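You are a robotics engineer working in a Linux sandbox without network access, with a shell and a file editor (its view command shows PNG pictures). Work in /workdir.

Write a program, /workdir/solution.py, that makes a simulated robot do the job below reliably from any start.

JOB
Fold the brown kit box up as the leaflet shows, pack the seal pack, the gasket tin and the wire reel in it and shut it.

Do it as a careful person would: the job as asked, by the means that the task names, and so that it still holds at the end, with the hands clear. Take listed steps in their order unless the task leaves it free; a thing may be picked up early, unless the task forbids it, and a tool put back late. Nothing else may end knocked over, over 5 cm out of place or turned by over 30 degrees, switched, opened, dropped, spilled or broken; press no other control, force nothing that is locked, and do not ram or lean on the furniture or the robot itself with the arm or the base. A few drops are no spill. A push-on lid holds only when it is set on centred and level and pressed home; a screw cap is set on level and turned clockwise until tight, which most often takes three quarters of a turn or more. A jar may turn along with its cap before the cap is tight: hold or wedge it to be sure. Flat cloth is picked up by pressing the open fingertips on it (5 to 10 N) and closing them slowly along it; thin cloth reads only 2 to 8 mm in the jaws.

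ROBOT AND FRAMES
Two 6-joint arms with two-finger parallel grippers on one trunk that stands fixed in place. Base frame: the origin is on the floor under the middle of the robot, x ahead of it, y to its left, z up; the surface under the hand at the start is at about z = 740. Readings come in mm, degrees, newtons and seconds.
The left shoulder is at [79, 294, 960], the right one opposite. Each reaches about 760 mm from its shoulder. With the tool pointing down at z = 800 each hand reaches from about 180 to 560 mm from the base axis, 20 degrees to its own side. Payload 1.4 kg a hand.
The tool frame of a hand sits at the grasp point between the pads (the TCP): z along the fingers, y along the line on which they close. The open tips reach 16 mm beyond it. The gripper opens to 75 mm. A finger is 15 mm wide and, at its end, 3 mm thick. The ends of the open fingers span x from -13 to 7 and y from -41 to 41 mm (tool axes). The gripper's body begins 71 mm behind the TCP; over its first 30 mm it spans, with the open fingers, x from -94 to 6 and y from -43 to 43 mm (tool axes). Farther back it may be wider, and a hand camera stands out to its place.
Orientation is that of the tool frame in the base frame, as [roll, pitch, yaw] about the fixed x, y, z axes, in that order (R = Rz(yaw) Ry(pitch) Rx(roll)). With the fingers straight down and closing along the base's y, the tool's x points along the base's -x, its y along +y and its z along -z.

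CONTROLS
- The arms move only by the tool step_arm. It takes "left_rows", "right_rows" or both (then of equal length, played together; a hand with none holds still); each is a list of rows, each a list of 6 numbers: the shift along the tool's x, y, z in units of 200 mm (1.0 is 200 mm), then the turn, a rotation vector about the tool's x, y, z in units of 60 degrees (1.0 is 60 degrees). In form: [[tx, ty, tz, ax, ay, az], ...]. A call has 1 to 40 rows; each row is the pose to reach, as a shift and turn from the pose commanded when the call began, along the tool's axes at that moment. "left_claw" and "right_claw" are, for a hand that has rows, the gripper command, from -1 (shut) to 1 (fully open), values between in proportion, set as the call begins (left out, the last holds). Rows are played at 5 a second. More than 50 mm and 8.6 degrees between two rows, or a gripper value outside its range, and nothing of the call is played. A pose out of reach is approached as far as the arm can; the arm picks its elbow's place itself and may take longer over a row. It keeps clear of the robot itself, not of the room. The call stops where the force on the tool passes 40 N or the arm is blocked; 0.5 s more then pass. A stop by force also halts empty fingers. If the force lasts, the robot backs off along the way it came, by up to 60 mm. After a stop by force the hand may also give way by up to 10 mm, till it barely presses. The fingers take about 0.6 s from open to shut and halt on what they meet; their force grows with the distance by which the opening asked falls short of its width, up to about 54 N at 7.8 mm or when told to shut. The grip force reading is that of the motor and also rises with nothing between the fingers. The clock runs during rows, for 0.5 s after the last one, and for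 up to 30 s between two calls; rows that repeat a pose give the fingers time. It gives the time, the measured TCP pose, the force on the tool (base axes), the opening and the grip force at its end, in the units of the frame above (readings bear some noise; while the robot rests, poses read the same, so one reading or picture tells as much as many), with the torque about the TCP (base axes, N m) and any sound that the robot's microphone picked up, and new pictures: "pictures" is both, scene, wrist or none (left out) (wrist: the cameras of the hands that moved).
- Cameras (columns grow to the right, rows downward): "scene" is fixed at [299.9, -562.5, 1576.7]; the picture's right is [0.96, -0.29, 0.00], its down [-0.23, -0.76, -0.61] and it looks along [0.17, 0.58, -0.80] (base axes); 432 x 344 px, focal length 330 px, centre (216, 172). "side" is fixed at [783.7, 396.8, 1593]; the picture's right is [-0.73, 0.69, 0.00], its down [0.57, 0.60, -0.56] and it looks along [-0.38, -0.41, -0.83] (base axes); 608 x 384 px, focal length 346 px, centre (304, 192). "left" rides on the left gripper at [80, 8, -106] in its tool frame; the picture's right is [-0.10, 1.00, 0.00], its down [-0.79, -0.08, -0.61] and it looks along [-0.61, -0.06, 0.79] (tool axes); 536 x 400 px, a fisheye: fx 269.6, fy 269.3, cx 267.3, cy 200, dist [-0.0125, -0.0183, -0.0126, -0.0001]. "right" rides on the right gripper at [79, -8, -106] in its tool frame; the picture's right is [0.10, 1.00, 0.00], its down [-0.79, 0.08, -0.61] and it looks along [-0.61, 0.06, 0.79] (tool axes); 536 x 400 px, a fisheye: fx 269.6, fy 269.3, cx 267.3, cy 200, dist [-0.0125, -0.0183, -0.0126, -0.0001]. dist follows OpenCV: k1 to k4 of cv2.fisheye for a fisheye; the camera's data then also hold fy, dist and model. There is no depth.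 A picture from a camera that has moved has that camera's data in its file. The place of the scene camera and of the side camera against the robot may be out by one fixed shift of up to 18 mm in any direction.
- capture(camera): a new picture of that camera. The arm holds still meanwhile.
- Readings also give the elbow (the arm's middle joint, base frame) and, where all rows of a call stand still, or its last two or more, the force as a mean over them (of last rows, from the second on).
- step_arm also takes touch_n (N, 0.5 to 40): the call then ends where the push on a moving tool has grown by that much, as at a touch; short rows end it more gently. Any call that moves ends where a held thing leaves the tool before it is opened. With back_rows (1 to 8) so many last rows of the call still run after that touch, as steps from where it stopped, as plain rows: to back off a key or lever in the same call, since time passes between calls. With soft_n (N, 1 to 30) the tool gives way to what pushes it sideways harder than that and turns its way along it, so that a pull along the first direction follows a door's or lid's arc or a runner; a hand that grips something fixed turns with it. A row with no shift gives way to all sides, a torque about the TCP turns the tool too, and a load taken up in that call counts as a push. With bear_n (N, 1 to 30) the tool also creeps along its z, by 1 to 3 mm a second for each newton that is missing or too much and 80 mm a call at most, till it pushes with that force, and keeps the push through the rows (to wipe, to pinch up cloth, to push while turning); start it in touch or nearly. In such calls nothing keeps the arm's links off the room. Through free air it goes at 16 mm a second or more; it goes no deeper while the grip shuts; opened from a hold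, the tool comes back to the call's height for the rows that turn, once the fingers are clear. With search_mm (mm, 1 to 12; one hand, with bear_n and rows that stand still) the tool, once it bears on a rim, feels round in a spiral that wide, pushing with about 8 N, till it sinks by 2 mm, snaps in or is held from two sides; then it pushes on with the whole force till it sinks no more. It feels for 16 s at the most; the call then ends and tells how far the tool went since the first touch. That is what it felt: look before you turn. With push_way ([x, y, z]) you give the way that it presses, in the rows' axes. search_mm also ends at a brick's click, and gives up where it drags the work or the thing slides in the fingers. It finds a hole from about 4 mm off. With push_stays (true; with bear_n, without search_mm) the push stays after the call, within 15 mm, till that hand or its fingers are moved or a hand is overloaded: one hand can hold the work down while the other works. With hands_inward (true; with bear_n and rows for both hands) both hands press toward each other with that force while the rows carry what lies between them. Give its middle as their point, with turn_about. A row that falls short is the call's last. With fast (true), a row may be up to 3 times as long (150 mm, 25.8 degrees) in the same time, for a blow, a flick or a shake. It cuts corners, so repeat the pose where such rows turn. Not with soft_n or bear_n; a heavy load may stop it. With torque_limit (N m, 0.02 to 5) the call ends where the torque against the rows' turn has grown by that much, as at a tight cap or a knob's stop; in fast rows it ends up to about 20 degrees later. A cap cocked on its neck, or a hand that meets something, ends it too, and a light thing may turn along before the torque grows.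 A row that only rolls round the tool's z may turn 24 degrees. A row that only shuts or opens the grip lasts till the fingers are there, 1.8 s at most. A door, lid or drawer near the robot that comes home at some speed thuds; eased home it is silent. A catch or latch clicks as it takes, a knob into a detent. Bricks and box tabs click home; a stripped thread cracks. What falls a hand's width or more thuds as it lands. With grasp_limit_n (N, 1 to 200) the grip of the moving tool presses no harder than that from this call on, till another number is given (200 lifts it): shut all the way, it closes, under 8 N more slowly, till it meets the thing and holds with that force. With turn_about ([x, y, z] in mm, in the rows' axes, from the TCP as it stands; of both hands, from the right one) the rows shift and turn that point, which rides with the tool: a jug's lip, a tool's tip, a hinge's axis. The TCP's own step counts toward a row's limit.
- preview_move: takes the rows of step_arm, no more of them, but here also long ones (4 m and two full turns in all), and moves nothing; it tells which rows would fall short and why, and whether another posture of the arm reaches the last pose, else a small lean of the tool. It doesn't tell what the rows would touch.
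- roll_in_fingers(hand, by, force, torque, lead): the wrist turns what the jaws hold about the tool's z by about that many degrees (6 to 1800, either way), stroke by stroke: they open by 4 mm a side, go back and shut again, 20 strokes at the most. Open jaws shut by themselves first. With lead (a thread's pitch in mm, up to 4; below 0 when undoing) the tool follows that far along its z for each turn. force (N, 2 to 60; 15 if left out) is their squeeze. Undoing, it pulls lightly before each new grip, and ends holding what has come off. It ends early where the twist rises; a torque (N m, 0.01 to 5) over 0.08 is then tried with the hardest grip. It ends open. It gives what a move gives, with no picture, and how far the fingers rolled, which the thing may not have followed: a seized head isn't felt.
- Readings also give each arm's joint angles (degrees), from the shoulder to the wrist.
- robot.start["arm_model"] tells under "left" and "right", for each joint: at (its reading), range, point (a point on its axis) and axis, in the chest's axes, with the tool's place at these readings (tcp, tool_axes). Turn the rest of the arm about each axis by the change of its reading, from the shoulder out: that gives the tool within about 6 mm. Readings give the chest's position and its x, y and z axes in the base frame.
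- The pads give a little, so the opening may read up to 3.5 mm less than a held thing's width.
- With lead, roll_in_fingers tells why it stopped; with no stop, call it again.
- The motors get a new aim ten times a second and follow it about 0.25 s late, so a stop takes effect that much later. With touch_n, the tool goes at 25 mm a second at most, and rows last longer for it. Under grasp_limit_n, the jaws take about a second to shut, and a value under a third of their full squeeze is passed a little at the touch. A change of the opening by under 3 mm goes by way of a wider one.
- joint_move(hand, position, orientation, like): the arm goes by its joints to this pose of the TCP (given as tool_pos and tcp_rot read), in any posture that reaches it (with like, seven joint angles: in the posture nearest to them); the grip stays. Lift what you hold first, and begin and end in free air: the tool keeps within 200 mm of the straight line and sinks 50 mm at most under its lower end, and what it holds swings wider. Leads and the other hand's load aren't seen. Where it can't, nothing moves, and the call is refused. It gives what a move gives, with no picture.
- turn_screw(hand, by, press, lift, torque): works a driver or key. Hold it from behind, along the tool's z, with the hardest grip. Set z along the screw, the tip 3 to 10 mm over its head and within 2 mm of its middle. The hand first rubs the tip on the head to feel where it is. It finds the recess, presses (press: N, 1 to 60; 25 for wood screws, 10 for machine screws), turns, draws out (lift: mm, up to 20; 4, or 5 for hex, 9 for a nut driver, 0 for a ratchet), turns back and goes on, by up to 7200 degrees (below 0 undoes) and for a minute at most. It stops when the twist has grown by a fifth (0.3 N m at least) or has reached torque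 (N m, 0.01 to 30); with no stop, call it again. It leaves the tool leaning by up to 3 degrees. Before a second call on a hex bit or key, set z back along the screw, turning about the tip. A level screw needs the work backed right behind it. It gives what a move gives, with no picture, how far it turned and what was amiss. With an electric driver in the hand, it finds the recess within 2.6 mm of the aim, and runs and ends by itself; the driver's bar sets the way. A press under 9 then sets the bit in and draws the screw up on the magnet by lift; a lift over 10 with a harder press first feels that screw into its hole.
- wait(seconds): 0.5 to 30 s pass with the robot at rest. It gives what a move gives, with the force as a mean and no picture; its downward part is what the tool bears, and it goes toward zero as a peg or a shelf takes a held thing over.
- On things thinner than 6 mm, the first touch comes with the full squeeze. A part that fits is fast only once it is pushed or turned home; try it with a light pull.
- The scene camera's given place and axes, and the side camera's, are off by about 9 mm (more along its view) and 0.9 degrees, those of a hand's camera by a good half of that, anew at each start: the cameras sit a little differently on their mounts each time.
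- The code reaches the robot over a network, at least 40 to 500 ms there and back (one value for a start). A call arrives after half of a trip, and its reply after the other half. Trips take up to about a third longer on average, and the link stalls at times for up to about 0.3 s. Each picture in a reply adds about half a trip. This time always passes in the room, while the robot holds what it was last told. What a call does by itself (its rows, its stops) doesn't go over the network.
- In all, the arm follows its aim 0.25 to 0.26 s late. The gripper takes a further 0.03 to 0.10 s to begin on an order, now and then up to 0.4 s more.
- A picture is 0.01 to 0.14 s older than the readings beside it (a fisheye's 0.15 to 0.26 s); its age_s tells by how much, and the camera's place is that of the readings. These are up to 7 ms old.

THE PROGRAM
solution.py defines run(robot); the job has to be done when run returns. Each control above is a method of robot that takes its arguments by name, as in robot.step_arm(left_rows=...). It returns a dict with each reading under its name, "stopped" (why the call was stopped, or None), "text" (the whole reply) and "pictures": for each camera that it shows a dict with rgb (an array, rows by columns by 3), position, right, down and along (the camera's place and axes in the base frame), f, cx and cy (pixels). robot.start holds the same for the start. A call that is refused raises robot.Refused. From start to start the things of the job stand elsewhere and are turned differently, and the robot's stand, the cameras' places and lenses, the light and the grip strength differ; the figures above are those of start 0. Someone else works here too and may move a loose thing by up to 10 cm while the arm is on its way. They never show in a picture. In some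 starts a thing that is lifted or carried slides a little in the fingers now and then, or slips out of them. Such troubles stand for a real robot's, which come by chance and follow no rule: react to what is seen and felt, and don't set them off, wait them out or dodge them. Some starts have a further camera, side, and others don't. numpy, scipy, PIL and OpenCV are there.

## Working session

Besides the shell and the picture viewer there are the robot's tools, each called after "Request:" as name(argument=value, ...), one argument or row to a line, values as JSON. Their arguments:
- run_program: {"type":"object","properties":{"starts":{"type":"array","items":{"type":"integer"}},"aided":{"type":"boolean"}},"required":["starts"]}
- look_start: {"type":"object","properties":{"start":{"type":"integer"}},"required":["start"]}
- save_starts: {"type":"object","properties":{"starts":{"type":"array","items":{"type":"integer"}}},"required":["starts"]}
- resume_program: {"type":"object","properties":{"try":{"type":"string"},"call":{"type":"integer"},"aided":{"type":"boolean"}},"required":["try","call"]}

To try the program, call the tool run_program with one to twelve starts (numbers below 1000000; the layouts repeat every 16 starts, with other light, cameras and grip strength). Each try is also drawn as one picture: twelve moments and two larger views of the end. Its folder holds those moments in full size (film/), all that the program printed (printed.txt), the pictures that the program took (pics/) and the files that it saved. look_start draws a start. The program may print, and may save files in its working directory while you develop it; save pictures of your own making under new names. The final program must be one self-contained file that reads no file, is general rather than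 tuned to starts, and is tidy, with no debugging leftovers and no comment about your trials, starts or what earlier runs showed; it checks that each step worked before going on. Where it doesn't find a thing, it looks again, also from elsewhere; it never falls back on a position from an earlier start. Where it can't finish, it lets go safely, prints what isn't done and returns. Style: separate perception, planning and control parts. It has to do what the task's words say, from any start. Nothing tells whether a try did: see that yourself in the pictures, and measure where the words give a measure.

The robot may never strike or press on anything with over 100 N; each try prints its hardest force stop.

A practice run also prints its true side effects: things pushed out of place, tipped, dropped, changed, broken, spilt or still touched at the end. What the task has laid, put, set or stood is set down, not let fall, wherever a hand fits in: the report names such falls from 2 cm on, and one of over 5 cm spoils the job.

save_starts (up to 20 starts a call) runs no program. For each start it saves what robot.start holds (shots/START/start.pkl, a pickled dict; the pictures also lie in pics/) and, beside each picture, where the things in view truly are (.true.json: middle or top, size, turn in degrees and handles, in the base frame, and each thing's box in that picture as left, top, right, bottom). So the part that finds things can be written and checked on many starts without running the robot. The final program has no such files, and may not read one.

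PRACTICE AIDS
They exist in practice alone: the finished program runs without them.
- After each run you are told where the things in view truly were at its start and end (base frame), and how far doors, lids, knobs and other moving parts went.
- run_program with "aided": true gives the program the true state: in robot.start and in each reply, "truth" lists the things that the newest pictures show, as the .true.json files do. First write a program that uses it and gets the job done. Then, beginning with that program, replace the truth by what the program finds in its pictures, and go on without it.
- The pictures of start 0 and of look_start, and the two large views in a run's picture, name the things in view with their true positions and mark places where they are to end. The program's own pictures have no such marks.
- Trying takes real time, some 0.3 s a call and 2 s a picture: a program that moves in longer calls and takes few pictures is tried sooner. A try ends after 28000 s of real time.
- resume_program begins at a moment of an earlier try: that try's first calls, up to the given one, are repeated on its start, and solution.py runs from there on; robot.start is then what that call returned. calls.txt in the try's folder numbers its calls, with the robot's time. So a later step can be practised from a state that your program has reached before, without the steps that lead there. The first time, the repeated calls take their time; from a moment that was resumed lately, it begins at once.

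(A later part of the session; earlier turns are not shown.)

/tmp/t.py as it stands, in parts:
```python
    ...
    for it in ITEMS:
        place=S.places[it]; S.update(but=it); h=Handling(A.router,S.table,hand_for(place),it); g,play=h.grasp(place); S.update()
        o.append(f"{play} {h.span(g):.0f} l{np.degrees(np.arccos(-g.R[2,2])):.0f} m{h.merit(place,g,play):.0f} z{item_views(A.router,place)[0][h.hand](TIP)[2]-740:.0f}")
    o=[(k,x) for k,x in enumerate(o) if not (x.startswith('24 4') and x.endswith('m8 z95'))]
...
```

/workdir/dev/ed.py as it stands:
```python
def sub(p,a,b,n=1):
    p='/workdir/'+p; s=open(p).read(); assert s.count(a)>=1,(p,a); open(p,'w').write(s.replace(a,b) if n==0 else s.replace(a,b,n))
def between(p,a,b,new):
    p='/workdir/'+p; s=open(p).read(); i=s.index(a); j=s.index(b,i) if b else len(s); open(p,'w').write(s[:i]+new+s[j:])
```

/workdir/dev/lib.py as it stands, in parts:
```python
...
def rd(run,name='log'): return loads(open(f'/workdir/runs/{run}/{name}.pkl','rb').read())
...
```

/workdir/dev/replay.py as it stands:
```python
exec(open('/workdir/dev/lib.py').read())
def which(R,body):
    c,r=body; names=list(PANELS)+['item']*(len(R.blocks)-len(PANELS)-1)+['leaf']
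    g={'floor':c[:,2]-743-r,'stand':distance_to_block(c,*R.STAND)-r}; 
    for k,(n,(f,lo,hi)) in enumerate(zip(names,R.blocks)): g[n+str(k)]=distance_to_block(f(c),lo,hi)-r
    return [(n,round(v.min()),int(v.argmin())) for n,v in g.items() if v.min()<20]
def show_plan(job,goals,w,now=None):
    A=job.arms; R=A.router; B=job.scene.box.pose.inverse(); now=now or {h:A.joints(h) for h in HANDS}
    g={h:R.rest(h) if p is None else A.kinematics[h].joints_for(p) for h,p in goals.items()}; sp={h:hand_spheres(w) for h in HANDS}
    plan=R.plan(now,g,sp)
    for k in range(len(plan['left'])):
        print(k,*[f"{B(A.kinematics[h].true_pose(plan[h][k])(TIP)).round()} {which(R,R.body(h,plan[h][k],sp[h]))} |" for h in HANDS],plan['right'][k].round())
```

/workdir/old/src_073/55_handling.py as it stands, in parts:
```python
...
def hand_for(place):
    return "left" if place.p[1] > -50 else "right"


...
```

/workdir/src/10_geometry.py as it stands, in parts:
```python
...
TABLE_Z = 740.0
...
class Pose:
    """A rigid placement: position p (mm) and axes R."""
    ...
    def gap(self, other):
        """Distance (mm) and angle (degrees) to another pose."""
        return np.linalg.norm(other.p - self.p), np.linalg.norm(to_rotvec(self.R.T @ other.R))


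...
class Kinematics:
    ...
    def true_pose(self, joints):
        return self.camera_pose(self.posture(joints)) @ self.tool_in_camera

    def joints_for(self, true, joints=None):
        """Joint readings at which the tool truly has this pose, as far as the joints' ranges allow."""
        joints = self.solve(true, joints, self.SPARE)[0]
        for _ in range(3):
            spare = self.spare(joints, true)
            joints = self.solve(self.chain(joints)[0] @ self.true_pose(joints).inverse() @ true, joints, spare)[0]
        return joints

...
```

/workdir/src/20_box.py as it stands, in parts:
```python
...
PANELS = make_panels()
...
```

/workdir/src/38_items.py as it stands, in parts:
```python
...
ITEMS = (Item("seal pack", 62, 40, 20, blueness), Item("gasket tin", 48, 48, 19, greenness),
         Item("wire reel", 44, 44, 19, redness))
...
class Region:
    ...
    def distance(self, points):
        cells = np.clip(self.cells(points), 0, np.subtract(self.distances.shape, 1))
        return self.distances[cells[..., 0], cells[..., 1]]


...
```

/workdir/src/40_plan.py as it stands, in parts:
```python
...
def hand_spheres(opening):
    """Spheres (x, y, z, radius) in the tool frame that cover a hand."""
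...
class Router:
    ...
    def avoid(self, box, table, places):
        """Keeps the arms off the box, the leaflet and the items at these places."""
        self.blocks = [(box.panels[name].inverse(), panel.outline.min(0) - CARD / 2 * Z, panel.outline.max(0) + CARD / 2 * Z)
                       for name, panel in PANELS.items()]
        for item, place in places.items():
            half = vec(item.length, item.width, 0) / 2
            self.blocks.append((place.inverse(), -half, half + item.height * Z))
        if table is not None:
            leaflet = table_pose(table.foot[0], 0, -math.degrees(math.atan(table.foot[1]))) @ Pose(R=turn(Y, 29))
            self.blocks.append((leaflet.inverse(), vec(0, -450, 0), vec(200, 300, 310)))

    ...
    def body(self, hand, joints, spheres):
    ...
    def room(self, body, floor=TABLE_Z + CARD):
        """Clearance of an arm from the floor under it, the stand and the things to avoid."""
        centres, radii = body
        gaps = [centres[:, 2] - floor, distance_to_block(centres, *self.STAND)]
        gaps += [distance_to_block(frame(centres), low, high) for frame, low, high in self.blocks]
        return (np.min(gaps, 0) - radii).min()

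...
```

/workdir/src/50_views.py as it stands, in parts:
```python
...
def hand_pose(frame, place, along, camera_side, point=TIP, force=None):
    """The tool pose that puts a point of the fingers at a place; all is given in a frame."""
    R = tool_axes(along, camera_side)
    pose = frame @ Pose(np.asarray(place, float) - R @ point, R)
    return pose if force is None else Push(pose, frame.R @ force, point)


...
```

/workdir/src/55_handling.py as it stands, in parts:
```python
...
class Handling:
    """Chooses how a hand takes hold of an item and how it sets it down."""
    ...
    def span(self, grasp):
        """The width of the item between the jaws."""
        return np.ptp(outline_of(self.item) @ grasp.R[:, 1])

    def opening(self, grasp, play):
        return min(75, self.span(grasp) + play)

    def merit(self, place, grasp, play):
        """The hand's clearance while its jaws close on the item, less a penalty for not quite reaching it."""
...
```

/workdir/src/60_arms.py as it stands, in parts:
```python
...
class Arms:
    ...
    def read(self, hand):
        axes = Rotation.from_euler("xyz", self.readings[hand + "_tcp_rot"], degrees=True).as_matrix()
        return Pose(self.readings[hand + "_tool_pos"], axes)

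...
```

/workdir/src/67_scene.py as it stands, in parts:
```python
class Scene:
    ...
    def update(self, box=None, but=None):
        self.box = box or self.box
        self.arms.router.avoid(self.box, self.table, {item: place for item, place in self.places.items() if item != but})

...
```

```bash
cd /workdir && sed -n 60,140p src/38_items.py && cat > /tmp/t0.py <<'E'
exec(open('/workdir/dev/replay.py').read())
job=rd('077_start95','state_1')[0]; S=job.scene; A=job.arms
print([k in ITEMS for k in S.places])
it=ITEMS[1]; place=S.places[it]; S.update(but=it); h=Handling(A.router,S.table,hand_for(place),it)
print(place.p, len(A.router.blocks))
grasp=hand_pose(Pose(), (0, 0, it.height / 2 + 1.3), -Z, -X, (0, 0, 9))
for sh in (0,.5,1):
    sp=hand_spheres(h.opening(grasp,24*sh)); k=A.kinematics[h.hand]; q=k.joints_for(place@grasp); b=A.router.body(h.hand,q,sp)
    cl=np.hypot(S.table.clutter.distance(b[0]), np.maximum(b[0][:, 2] - TABLE_Z - 30, 0)) - b[1]
    print(sh, which(A.router,b), A.router.room(b,floor=0), cl.min(), k.true_pose(q).gap(place@grasp))
E
python3 /tmp/t0.py; diff old/src_075/55_handling.py src/55_handling.py
```

```text
    ink = ramp(cv2.morphologyEx(logs, cv2.MORPH_BLACKHAT, np.ones((11 // cell | 1,) * 2, np.uint8)), 0, 0.2) * clear * (1 - hue)
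    ink -= cv2.GaussianBlur(ramp(camera.from_above(camera.card, grid), -0.5, 0.5), (0, 0), 3 / cell)
    best = (-np.inf,)
    for yaw in [0] if is_round(item) else yaws:
        fills = [cv2.matchTemplate(image, pattern, cv2.TM_CCORR)
                 for image, pattern in zip((hue, np.maximum(hue, 0.3 * (1 - clear)), ink), item_patterns(item, yaw, cell))]
        scores = fills[0] * (0.7 if not is_round(item) else 1) * (1 + 0.6 * fills[2]) - 2 * fills[1]
        row, column = np.unravel_index(scores.argmax(), scores.shape)
        best = max(best, (scores.max(), xs[row + 46 // cell], ys[column + 46 // cell], yaw))
    return best


def find_item(cameras, item, near=(440, -70), reach=(300, 620), floor=0):
    """The pose of the foot of an item, and how well it matches (0 to 1)."""
    xs, ys = (round(middle) + np.arange(-span - 46, span + 47, 2) for middle, span in zip(near, reach))
    found = [match_item(camera, item, xs, ys, range(0, 360, 10), floor) for camera in cameras]
    camera, (_, x, y, yaw) = max(zip(cameras, found), key=lambda pair: pair[1])
    score, x, y, yaw = match_item(camera, item, x + np.arange(-52, 53), y + np.arange(-52, 53), range(yaw - 10, yaw + 11, 2), floor)
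    return table_pose(x, y, yaw).shifted(floor * Z), score


class Region:
    """A part of the table top, given as a mask on a grid."""

    CELL = 2
    XS, YS = np.arange(130, 800, CELL), np.arange(-660, 560, CELL)
    GRID = level_grid(XS, YS, 0)

    def __init__(self, mask):
        self.distances = self.CELL * cv2.distanceTransform((mask == 0).astype(np.uint8), cv2.DIST_L2, 5).clip(0, 1000)

    @classmethod
    def cells(cls, points):
        return np.round((np.asarray(points)[..., :2] - cls.GRID[0, 0, :2]) / cls.CELL).astype(np.int32)

    @classmethod
    def inside(cls, polygons):
        mask = np.zeros(cls.GRID.shape[:2], np.uint8)
        for polygon in polygons:
            cv2.fillPoly(mask, [cls.cells(polygon)[:, ::-1]], 1)
        return cls(mask)

    def distance(self, points):
        cells = np.clip(self.cells(points), 0, np.subtract(self.distances.shape, 1))
        return self.distances[cells[..., 0], cells[..., 1]]


def blank_outlines(pose):
    return [pose(panel.outline) for panel in PANELS.values()]


def find_line(evidence, xs, spans, least):
    """The first line (x at y = 0, slope) across the table that shows evidence over most of one of the spans; or None."""
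    evidence = np.nan_to_num(np.fmax.reduce([np.roll(evidence, shift, 0) for shift in (-1, 0, 1)]), nan=np.inf)
    slopes, lines = np.arange(-0.2, 0.201, 0.01), []
    for low, high in spans:
        columns, middle = np.flatnonzero((Region.YS > low) & (Region.YS < high)), (low + high) / 2
        rows = (xs[:, None, None] + slopes[:, None] * (Region.YS[columns] - middle) - Region.XS[0]) / Region.CELL
        values = np.sort(evidence[np.round(rows).astype(int).clip(0, len(Region.XS) - 1), columns])
        seen = np.isfinite(values).sum(-1, keepdims=True)
        strengths = np.where(seen > 60, np.take_along_axis(values, seen // 4, -1), 0)[..., 0]
        for first in np.flatnonzero(strengths.max(1) > least)[:1]:
            row, column = np.unravel_index(strengths[first:first + 6].argmax(), strengths.shape)
            lines.append((strengths[first + row, column], xs[first + row] - slopes[column] * middle, slopes[column]))
    if not lines:
        return None
    first = min(lines, key=lambda line: (line[1] - xs[0]) * (xs[1] - xs[0]))
    return max(line for line in lines if abs(line[1] - first[1]) < 35)[1:]


class Table:
    """A top view of the table round the flat blank: its near edge, the foot of the leaflet, and what else is on it."""

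    def __init__(self, cameras, blank, places):
        grid = Region.GRID
        open_table = Region.inside(blank_outlines(blank.pose)).distances > 14
        rises, lines, bare = [], [], []
        for camera in cameras:
            logs = np.log(camera.from_above(camera.brightness, grid) + 6)
            shown = cv2.resize(camera.shows(grid[::4, ::4]).astype(np.uint8), logs.shape[::-1], interpolation=cv2.INTER_NEAREST)
            steep = camera.pose.p[2] - TABLE_Z > 0.55 * np.linalg.norm(grid - camera.pose.p, axis=-1)
[True, True, True]
[509. 382. 740.] 18
0 [('floor', 1, 22)] 27.939302400823635 79.30078125 (np.float64(0.00025069648789512145), np.float64(4.786785858576939e-05))
0.5 [('floor', 1, 22)] 21.958410913392413 78.119384765625 (np.float64(0.00025069648789512145), np.float64(4.786785858576939e-05))
1 [('floor', 1, 22), ('leaf17', 16, 17)] 15.97751942596119 76.93798828125 (np.float64(0.00025069648789512145), np.float64(4.786785858576939e-05))
23,24c23,24
< def parking_spots(item, places, table, needed):
<     """Bare spots out of the way for an item, the handiest first."""
---
> def parking_places(item, places, table, needed):
>     """Places for an item on the bare table and out of the way, the handiest first."""
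30c30,41
<     return [spots[k] for k in np.argsort(cost) if room[k] > 4]
---
>     spots = [spots[k] for k in np.argsort(cost) if room[k] > 4]
>     return [Pose(spot, turn(Z, yaw)) for spot in spots[:12:4] for yaw in (0, 40, -40, 90, -90)]
> 
> 
> def tipped(shape, place, angle):
>     """The pose of a standing shape that is tipped so far over that it rests on one edge."""
>     rise = shape.height * cos(angle) + shape.length * abs(sin(angle))
>     return place @ Pose(rise / 2 * Z, turn(Y, angle)) @ Pose(-shape.height / 2 * Z)
> 
> 
> def packing_places(item, box):
>     return [box.pose @ Pose((*SPOTS[item], CARD), turn(Z, yaw)) for yaw in range(0, 360, 20 if is_round(item) else 180)]
41a53,56
> def lid_is_ready(box):
>     return min(box[wing(NEAR)], box[wing(FAR)]) > 65 and box["flap"] > 30
> 
> 
63,65c78,87
<     def merit(self, pose, opening):
<         """The hand's clearance at a pose, less a penalty for not quite reaching it."""
<         kinematics = self.router.kinematics[self.hand]
---
>     def span(self, grasp):
>         """The width of the item between the jaws."""
>         return np.ptp(outline_of(self.item) @ grasp.R[:, 1])
> 
>     def opening(self, grasp, play):
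>         return min(75, self.span(grasp) + play)
> 
>     def merit(self, place, grasp, play):
>         """The hand's clearance while its jaws close on the item, less a penalty for not quite reaching it."""
>         kinematics, pose = self.router.kinematics[self.hand], place @ grasp
67c89,90
<         centres, radii = self.router.body(self.hand, joints, hand_spheres(opening))
---
>         spheres = np.vstack([hand_spheres(self.opening(grasp, share * play)) for share in (0, 0.5, 1)])
>         centres, radii = self.router.body(self.hand, joints, spheres)
72,74c95,98
<     def grasp(self, place, opening):
<         """The tool's pose in the frame of the item."""
<         options = []
---
>     def grasp(self, place):
>         """The tool's pose in the frame of the item, and the play of the open jaws; upright, crosswise and wide if there is room."""
>         item, options = self.item, []
>         yaws = range(0, 360, 20 if is_round(item) else 90 if item.length > item.width else 180)
76,80c100,105
<             for yaw in range(0, 360, 20 if is_round(self.item) else 180):
<                 axes = turn(Z, yaw) @ turn(Y, lean)
<                 grasp = hand_pose(Pose(), (0, 0, 11), axes @ -Z, axes @ -X, (0, 0, 9))
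<                 options.append((self.merit(place @ grasp, opening) - 0.15 * abs(lean), grasp))
<             merit, grasp = max(options, key=lambda option: option[0])
---
>             for axes in (turn(Z, yaw) @ turn(Y, lean) for yaw in yaws):
>                 grasp = hand_pose(Pose(), (0, 0, item.height / 2 + 1.3), axes @ -Z, axes @ -X, (0, 0, 9))
>                 for play in (24, 14):
>                     awkward = 0.15 * abs(lean) + 0.3 * (self.span(grasp) + 24 - self.opening(grasp, play))
>                     options.append((self.merit(place, grasp, play) - awkward, grasp, play))
>             merit, grasp, play = max(options, key=lambda option: option[0])
83c108
<         return grasp
---
>         return grasp, play
85c110
<     def setting(self, targets, grasp, opening):
---
>     def setting(self, targets, grasp):
89c114
<             options.append((self.merit(target @ grasp, opening), target))
---
>             options.append((self.merit(target, grasp, 12), target))
92,101d116
<         return max(options, key=lambda option: option[0])[1]
< 
<     def stroke(self, place):
<         """Two poses between which shut fingers tip over an item that stands on edge, rather away from the table's edge."""
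<         middle, options = place(self.item.height / 2 * Z), []
<         top = middle + (middle[2] - TABLE_Z - 10) * Z
<         for way in (place.R[:, 2], -place.R[:, 2]):
<             for axes in (turn(Z, yaw) @ turn(Y, lean) for lean in (0, 20, -20) for yaw in range(0, 360, 45)):
<                 poses = [hand_pose(Pose(), top + distance * way, axes @ -Z, axes @ -X) for distance in (-26, 32)]
<                 options.append((min(self.merit(pose, 0) for pose in poses) + way[0] + 20 * axes[2, 2], poses))
```

```bash
cd /workdir && python3 - <<'E'
s=open('/tmp/t.py').read()
s=s.replace("g,play=h.grasp(place); S.update()\n","g,play=h.grasp(place); m=h.merit(place,g,play); S.update()\n").replace("m{h.merit(place,g,play):.0f} z","m{m:.0f} z")
open('/tmp/t.py','w').write(s)
E
time python3 /tmp/t.py
```

```text
gasket tin 61 28 0 left play 24 span 47 merit -1.1 close [ 0.3 -0.9  0. ] cam [0.9 0.3 0.4] tips [78.4 -3.6] [54.1 63.4] 2.2s
gasket tin 58 -12 0 left play 24 span 47 merit -0.2 close [ 0.3 -0.9  0. ] cam [0.9 0.3 0.2] tips [ 74.3 -44. ] [49.9 23. ] 2.4s
gasket tin -60 0 0 left play 24 span 47 merit 0.8 close [0.3 0.9 0. ] cam [-0.9  0.3  0. ] tips [-50.6  34.5] [-75.  -32.5] 2.0s
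gasket tin 60 48 0 left play 24 span 47 merit -7.8 close [ 0.9 -0.5  0. ] cam [0.5 0.9 0. ] tips [92.4 32.8] [30.6 68.4] 2.1s
gasket tin 20 48 0 left play 24 span 47 merit 0.8 close [1.  0.2 0. ] cam [-0.2  1.   0. ] tips [54.6 57.1] [-15.6  44.8] 2.0s
gasket tin 50 40 0 left play 14 span 47 merit 1.5 close [ 0.9 -0.5  0. ] cam [0.5 0.8 0.2] tips [78.7 28.5] [25.7 59.1] 2.0s
wire reel -62 -50 0 left play 24 span 43 merit -4.2 close [-0.6  0.8 -0. ] cam [-0.7 -0.6  0.2] tips [-87. -27.] [-43.7 -78.6] 2.7s
wire reel 62 -54 0 left play 24 span 43 merit -6.8 close [ 0.6 -0.8  0. ] cam [0.8 0.6 0. ] tips [ 85.9 -77.9] [ 42.7 -26.3] 2.3s
seal pack -27 52 0 left play 24 span 62 merit 1.3 close [ 1. -0.  0.] cam [0. 1. 0.] tips [10.5 55. ] [-64.5  55. ] 0.4s
seal pack -53 52 0 left play 24 span 40 merit -8.0 close [0. 1. 0.] cam [-1. -0.  0.] tips [-56.  84.] [-56.  20.] 0.4s
seal pack -64 10 90 left play 24 span 62 merit 1.3 close [0. 1. 0.] cam [-1.  0.  0.] tips [-67.   47.5] [-67.  -27.5] 0.5s
seal pack -53 10 0 left play 24 span 40 merit 1.3 close [0. 1. 0.] cam [-1. -0.  0.] tips [-56.  42.] [-56. -22.] 0.5s
seal pack -30 40 40 left play 14 span 40 merit 0.8 close [ 0.6 -0.8  0. ] cam [0.8 0.6 0. ] tips [-10.3  21.2] [-45.1  62.6] 0.4s
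seal pack -33 24 0 left play 24 span 40 merit 1.3 close [0. 1. 0.] cam [-1. -0.  0.] tips [-36.  56.] [-36.  -8.] 0.5s
074_start63 state_1 [(0, '24 62 l0 m8 z95')]
074_start63 state_3 [(0, '24 62 l0 m8 z95')]
074_start65 state_1 [(1, '24 47 l24 m7 z95')]
074_start66 state_1 [(0, '24 40 l12 m7 z95')]
074_start66 state_3 [(0, '24 40 l12 m7 z95')]
077_start75 state_1 [(0, '24 62 l0 m8 z95')]
077_start78 state_1 [(0, '24 62 l0 m8 z95')]
077_start78 state_3 [(0, '24 40 l0 m5 z95')]
real	1m0.187s
user	0m58.090s
sys	0m0.125s
```

```bash
cd /workdir && cat > /tmp/e5.py <<'E'
exec(open('/workdir/dev/ed.py').read())
sub('src/55_handling.py',"awkward = 0.15 * abs(lean) + 0.3 * (self.span(grasp) + 24 - self.opening(grasp, play))","awkward = 0.15 * abs(lean) + 0.3 * (24 - play + self.span(grasp) - item.width)")
sub('src/40_plan.py',"""                       for name, panel in PANELS.items()]""","""                       for name, panel in PANELS.items() if name != "base"]""")
sub('dev/replay.py',"names=list(PANELS)+['item']*(len(R.blocks)-len(PANELS)-1)","names=list(PANELS)[1:]+['item']*(len(R.blocks)-len(PANELS))")
E
python3 /tmp/e5.py; sed -n 1,70p src/20_box.py; time python3 /tmp/t.py
```

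```text
# ---------------------------------------------------------------- the box

# Box frame: origin on the table under the middle of the base; u away from the robot, v from the lid to the front wall.
CARD = 3.0
NEAR, FAR = -1, 1
FRONT, BACK = 1, -1


class Panel:
    """A stiff piece of the blank: its outline when flat (anticlockwise), and the crease that joins it to its parent."""

    def __init__(self, parent, outline, crease=(0, 0), outward=(0, 1)):
        self.parent = parent
        self.outline = np.array([(u, v, CARD / 2) for u, v in outline])
        self.crease = vec(*crease, CARD / 2)
        self.axis = np.cross(vec(*outward, 0), Z)
        self.rim, self.rim_normals = rim_points(self.outline, 5)
        hull = self.outline[cv2.convexHull(self.outline[:, :2].astype(np.float32), returnPoints=False)[:, 0]]
        self.normals = np.array([unit(np.cross(b - a, Z)) for a, b in zip(hull, np.roll(hull, -1, 0))])
        self.extents = (self.normals * hull).sum(1)

    def fold(self, angle):
        R = turn(self.axis, angle)
        return Pose(self.crease - R @ self.crease, R)

    def covers(self, points):
        return (points @ self.normals.T < self.extents).all(-1)


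def rim_points(outline, spacing):
    """Points along the sides of a level polygon, and the outward direction at each."""
    points, normals = [], []
    for a, b in zip(outline, np.roll(outline, -1, 0)):
        count = round(np.linalg.norm(b - a) / spacing)
        points += [a + (b - a) * (k + 0.5) / count for k in range(count)]
        normals += [unit(np.cross(b - a, Z))] * count
    return np.array(points), np.array(normals)


def mirrored(half):
    return half + [(-u, v) for u, v in reversed(half)]


def side(s):
    return "near side" if s == NEAR else "far side"


def ear(s, t):
    return ("near " if s == NEAR else "far ") + ("front ear" if t == FRONT else "back ear")


def wing(s):
    return "near wing" if s == NEAR else "far wing"


def make_panels():
    panels = {
        "base": Panel(None, mirrored([(86.5, -81.5), (86.5, 81.5)])),
        "front wall": Panel("base", mirrored([(86.5, 81.5), (86.5, 130.4)]), (0, 81.5), (0, 1)),
        "wall top": Panel("front wall", mirrored([(84.5, 130.4), (84.5, 137.4)]), (0, 130.4), (0, 1)),
        "inner wall": Panel("wall top", mirrored([(83.5, 137.4), (80.5, 184.5), (65, 184.5), (64, 187.3), (30, 187.3),
                                                  (29, 184.5)]), (0, 137.4), (0, 1)),
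        "back wall": Panel("base", mirrored([(86.5, -130.5), (86.5, -81.5)]), (0, -81.5), (0, -1)),
        "lid": Panel("back wall", mirrored([(82, -283.5), (82, -130.5)]), (0, -130.5), (0, -1)),
        "flap": Panel("lid", mirrored([(64, -323.5), (77, -283.5)]), (0, -283.5), (0, -1)),
    }
    for s in (NEAR, FAR):
        def on_side(points):
            return [(s * u, v) for u, v in points][::s]
        panels[side(s)] = Panel("base", on_side([(86.5, -78.2), (135.5, -78.2), (135.5, 78.2), (86.5, 78.2)]),
gasket tin 61 28 0 left play 24 span 47 merit -1.0 close [ 0.3 -0.9  0. ] cam [0.9 0.3 0.4] tips [78.4 -3.6] [54.1 63.4] 2.2s
gasket tin 58 -12 0 left play 24 span 47 merit 8.0 close [0. 1. 0.] cam [-0.9 -0.  -0.4] tips [58.1 23.6] [ 58.1 -47.6] 1.8s
gasket tin -60 0 0 left play 24 span 47 merit 8.0 close [0. 1. 0.] cam [-1. -0.  0.] tips [-63.   35.6] [-63.  -35.6] 0.3s
gasket tin 60 48 0 left play 24 span 47 merit -7.8 close [ 0.9 -0.5  0. ] cam [0.5 0.9 0. ] tips [92.4 32.8] [30.6 68.4] 2.0s
gasket tin 20 48 0 left play 24 span 47 merit 8.0 close [ 1.  -0.2  0. ] cam [0.2 1.  0. ] tips [55.6 44.8] [-14.6  57.1] 0.3s
gasket tin 50 40 0 left play 14 span 47 merit 1.6 close [ 0.6 -0.8  0. ] cam [0.7 0.6 0.2] tips [73.1 19.4] [33.7 66.3] 2.0s
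wire reel -62 -50 0 left play 24 span 43 merit -4.2 close [-0.6  0.8 -0. ] cam [-0.7 -0.6  0.2] tips [-87. -27.] [-43.7 -78.6] 2.1s
wire reel 62 -54 0 left play 24 span 43 merit -6.8 close [ 0.6 -0.8  0. ] cam [0.8 0.6 0. ] tips [ 85.9 -77.9] [ 42.7 -26.3] 2.3s
seal pack -27 52 0 left play 24 span 62 merit 7.5 close [ 1. -0.  0.] cam [0. 1. 0.] tips [10.5 55. ] [-64.5  55. ] 0.4s
seal pack -53 52 0 left play 24 span 40 merit -8.0 close [0. 1. 0.] cam [-1. -0.  0.] tips [-56.  84.] [-56.  20.] 0.4s
seal pack -64 10 90 left play 24 span 62 merit 8.0 close [0. 1. 0.] cam [-1.  0.  0.] tips [-67.   47.5] [-67.  -27.5] 0.5s
seal pack -53 10 0 left play 24 span 40 merit 8.0 close [0. 1. 0.] cam [-1. -0.  0.] tips [-56.  42.] [-56. -22.] 0.1s
seal pack -30 40 40 left play 14 span 40 merit 0.8 close [ 0.6 -0.8  0. ] cam [0.8 0.6 0. ] tips [-10.3  21.2] [-45.1  62.6] 0.4s
seal pack -33 24 0 left play 14 span 40 merit 7.7 close [0. 1. 0.] cam [-1. -0.  0.] tips [-36.  51.] [-36.  -3.] 0.2s
074_start63 state_1 [(0, '14 40 l12 m8 z95')]
074_start63 state_3 [(0, '14 40 l12 m8 z95')]
074_start65 state_1 [(1, '24 47 l24 m7 z95')]
074_start66 state_1 [(0, '24 40 l12 m7 z95')]
074_start66 state_3 [(0, '24 40 l12 m7 z95')]
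077_start78 state_3 [(0, '24 40 l0 m5 z95')]
real	0m55.876s
user	0m53.995s
sys	0m0.123s
```

```bash
cd /workdir && python3 dev/mk.py dev/e.py && cat dev/mk.py && wc -l solution.py
```

```text
import sys,glob,base64,zlib
# mk.py [exp.py [state.pkl...]]   (no argument: the final program)
s=''.join(open(f).read() for f in sorted(glob.glob('/workdir/src/*.py')))
if len(sys.argv)>1:
    s+=open('/workdir/dev/rig.py').read()
    if len(sys.argv)>2: s+='\nSTATE=zlib.decompress(base64.b64decode(%r))\n'%base64.b64encode(zlib.compress(open(sys.argv[2],'rb').read()))
    s+=open(sys.argv[1]).read()
compile(s,'s','exec'); open('/workdir/solution.py','w').write(s)
2689 solution.py
```

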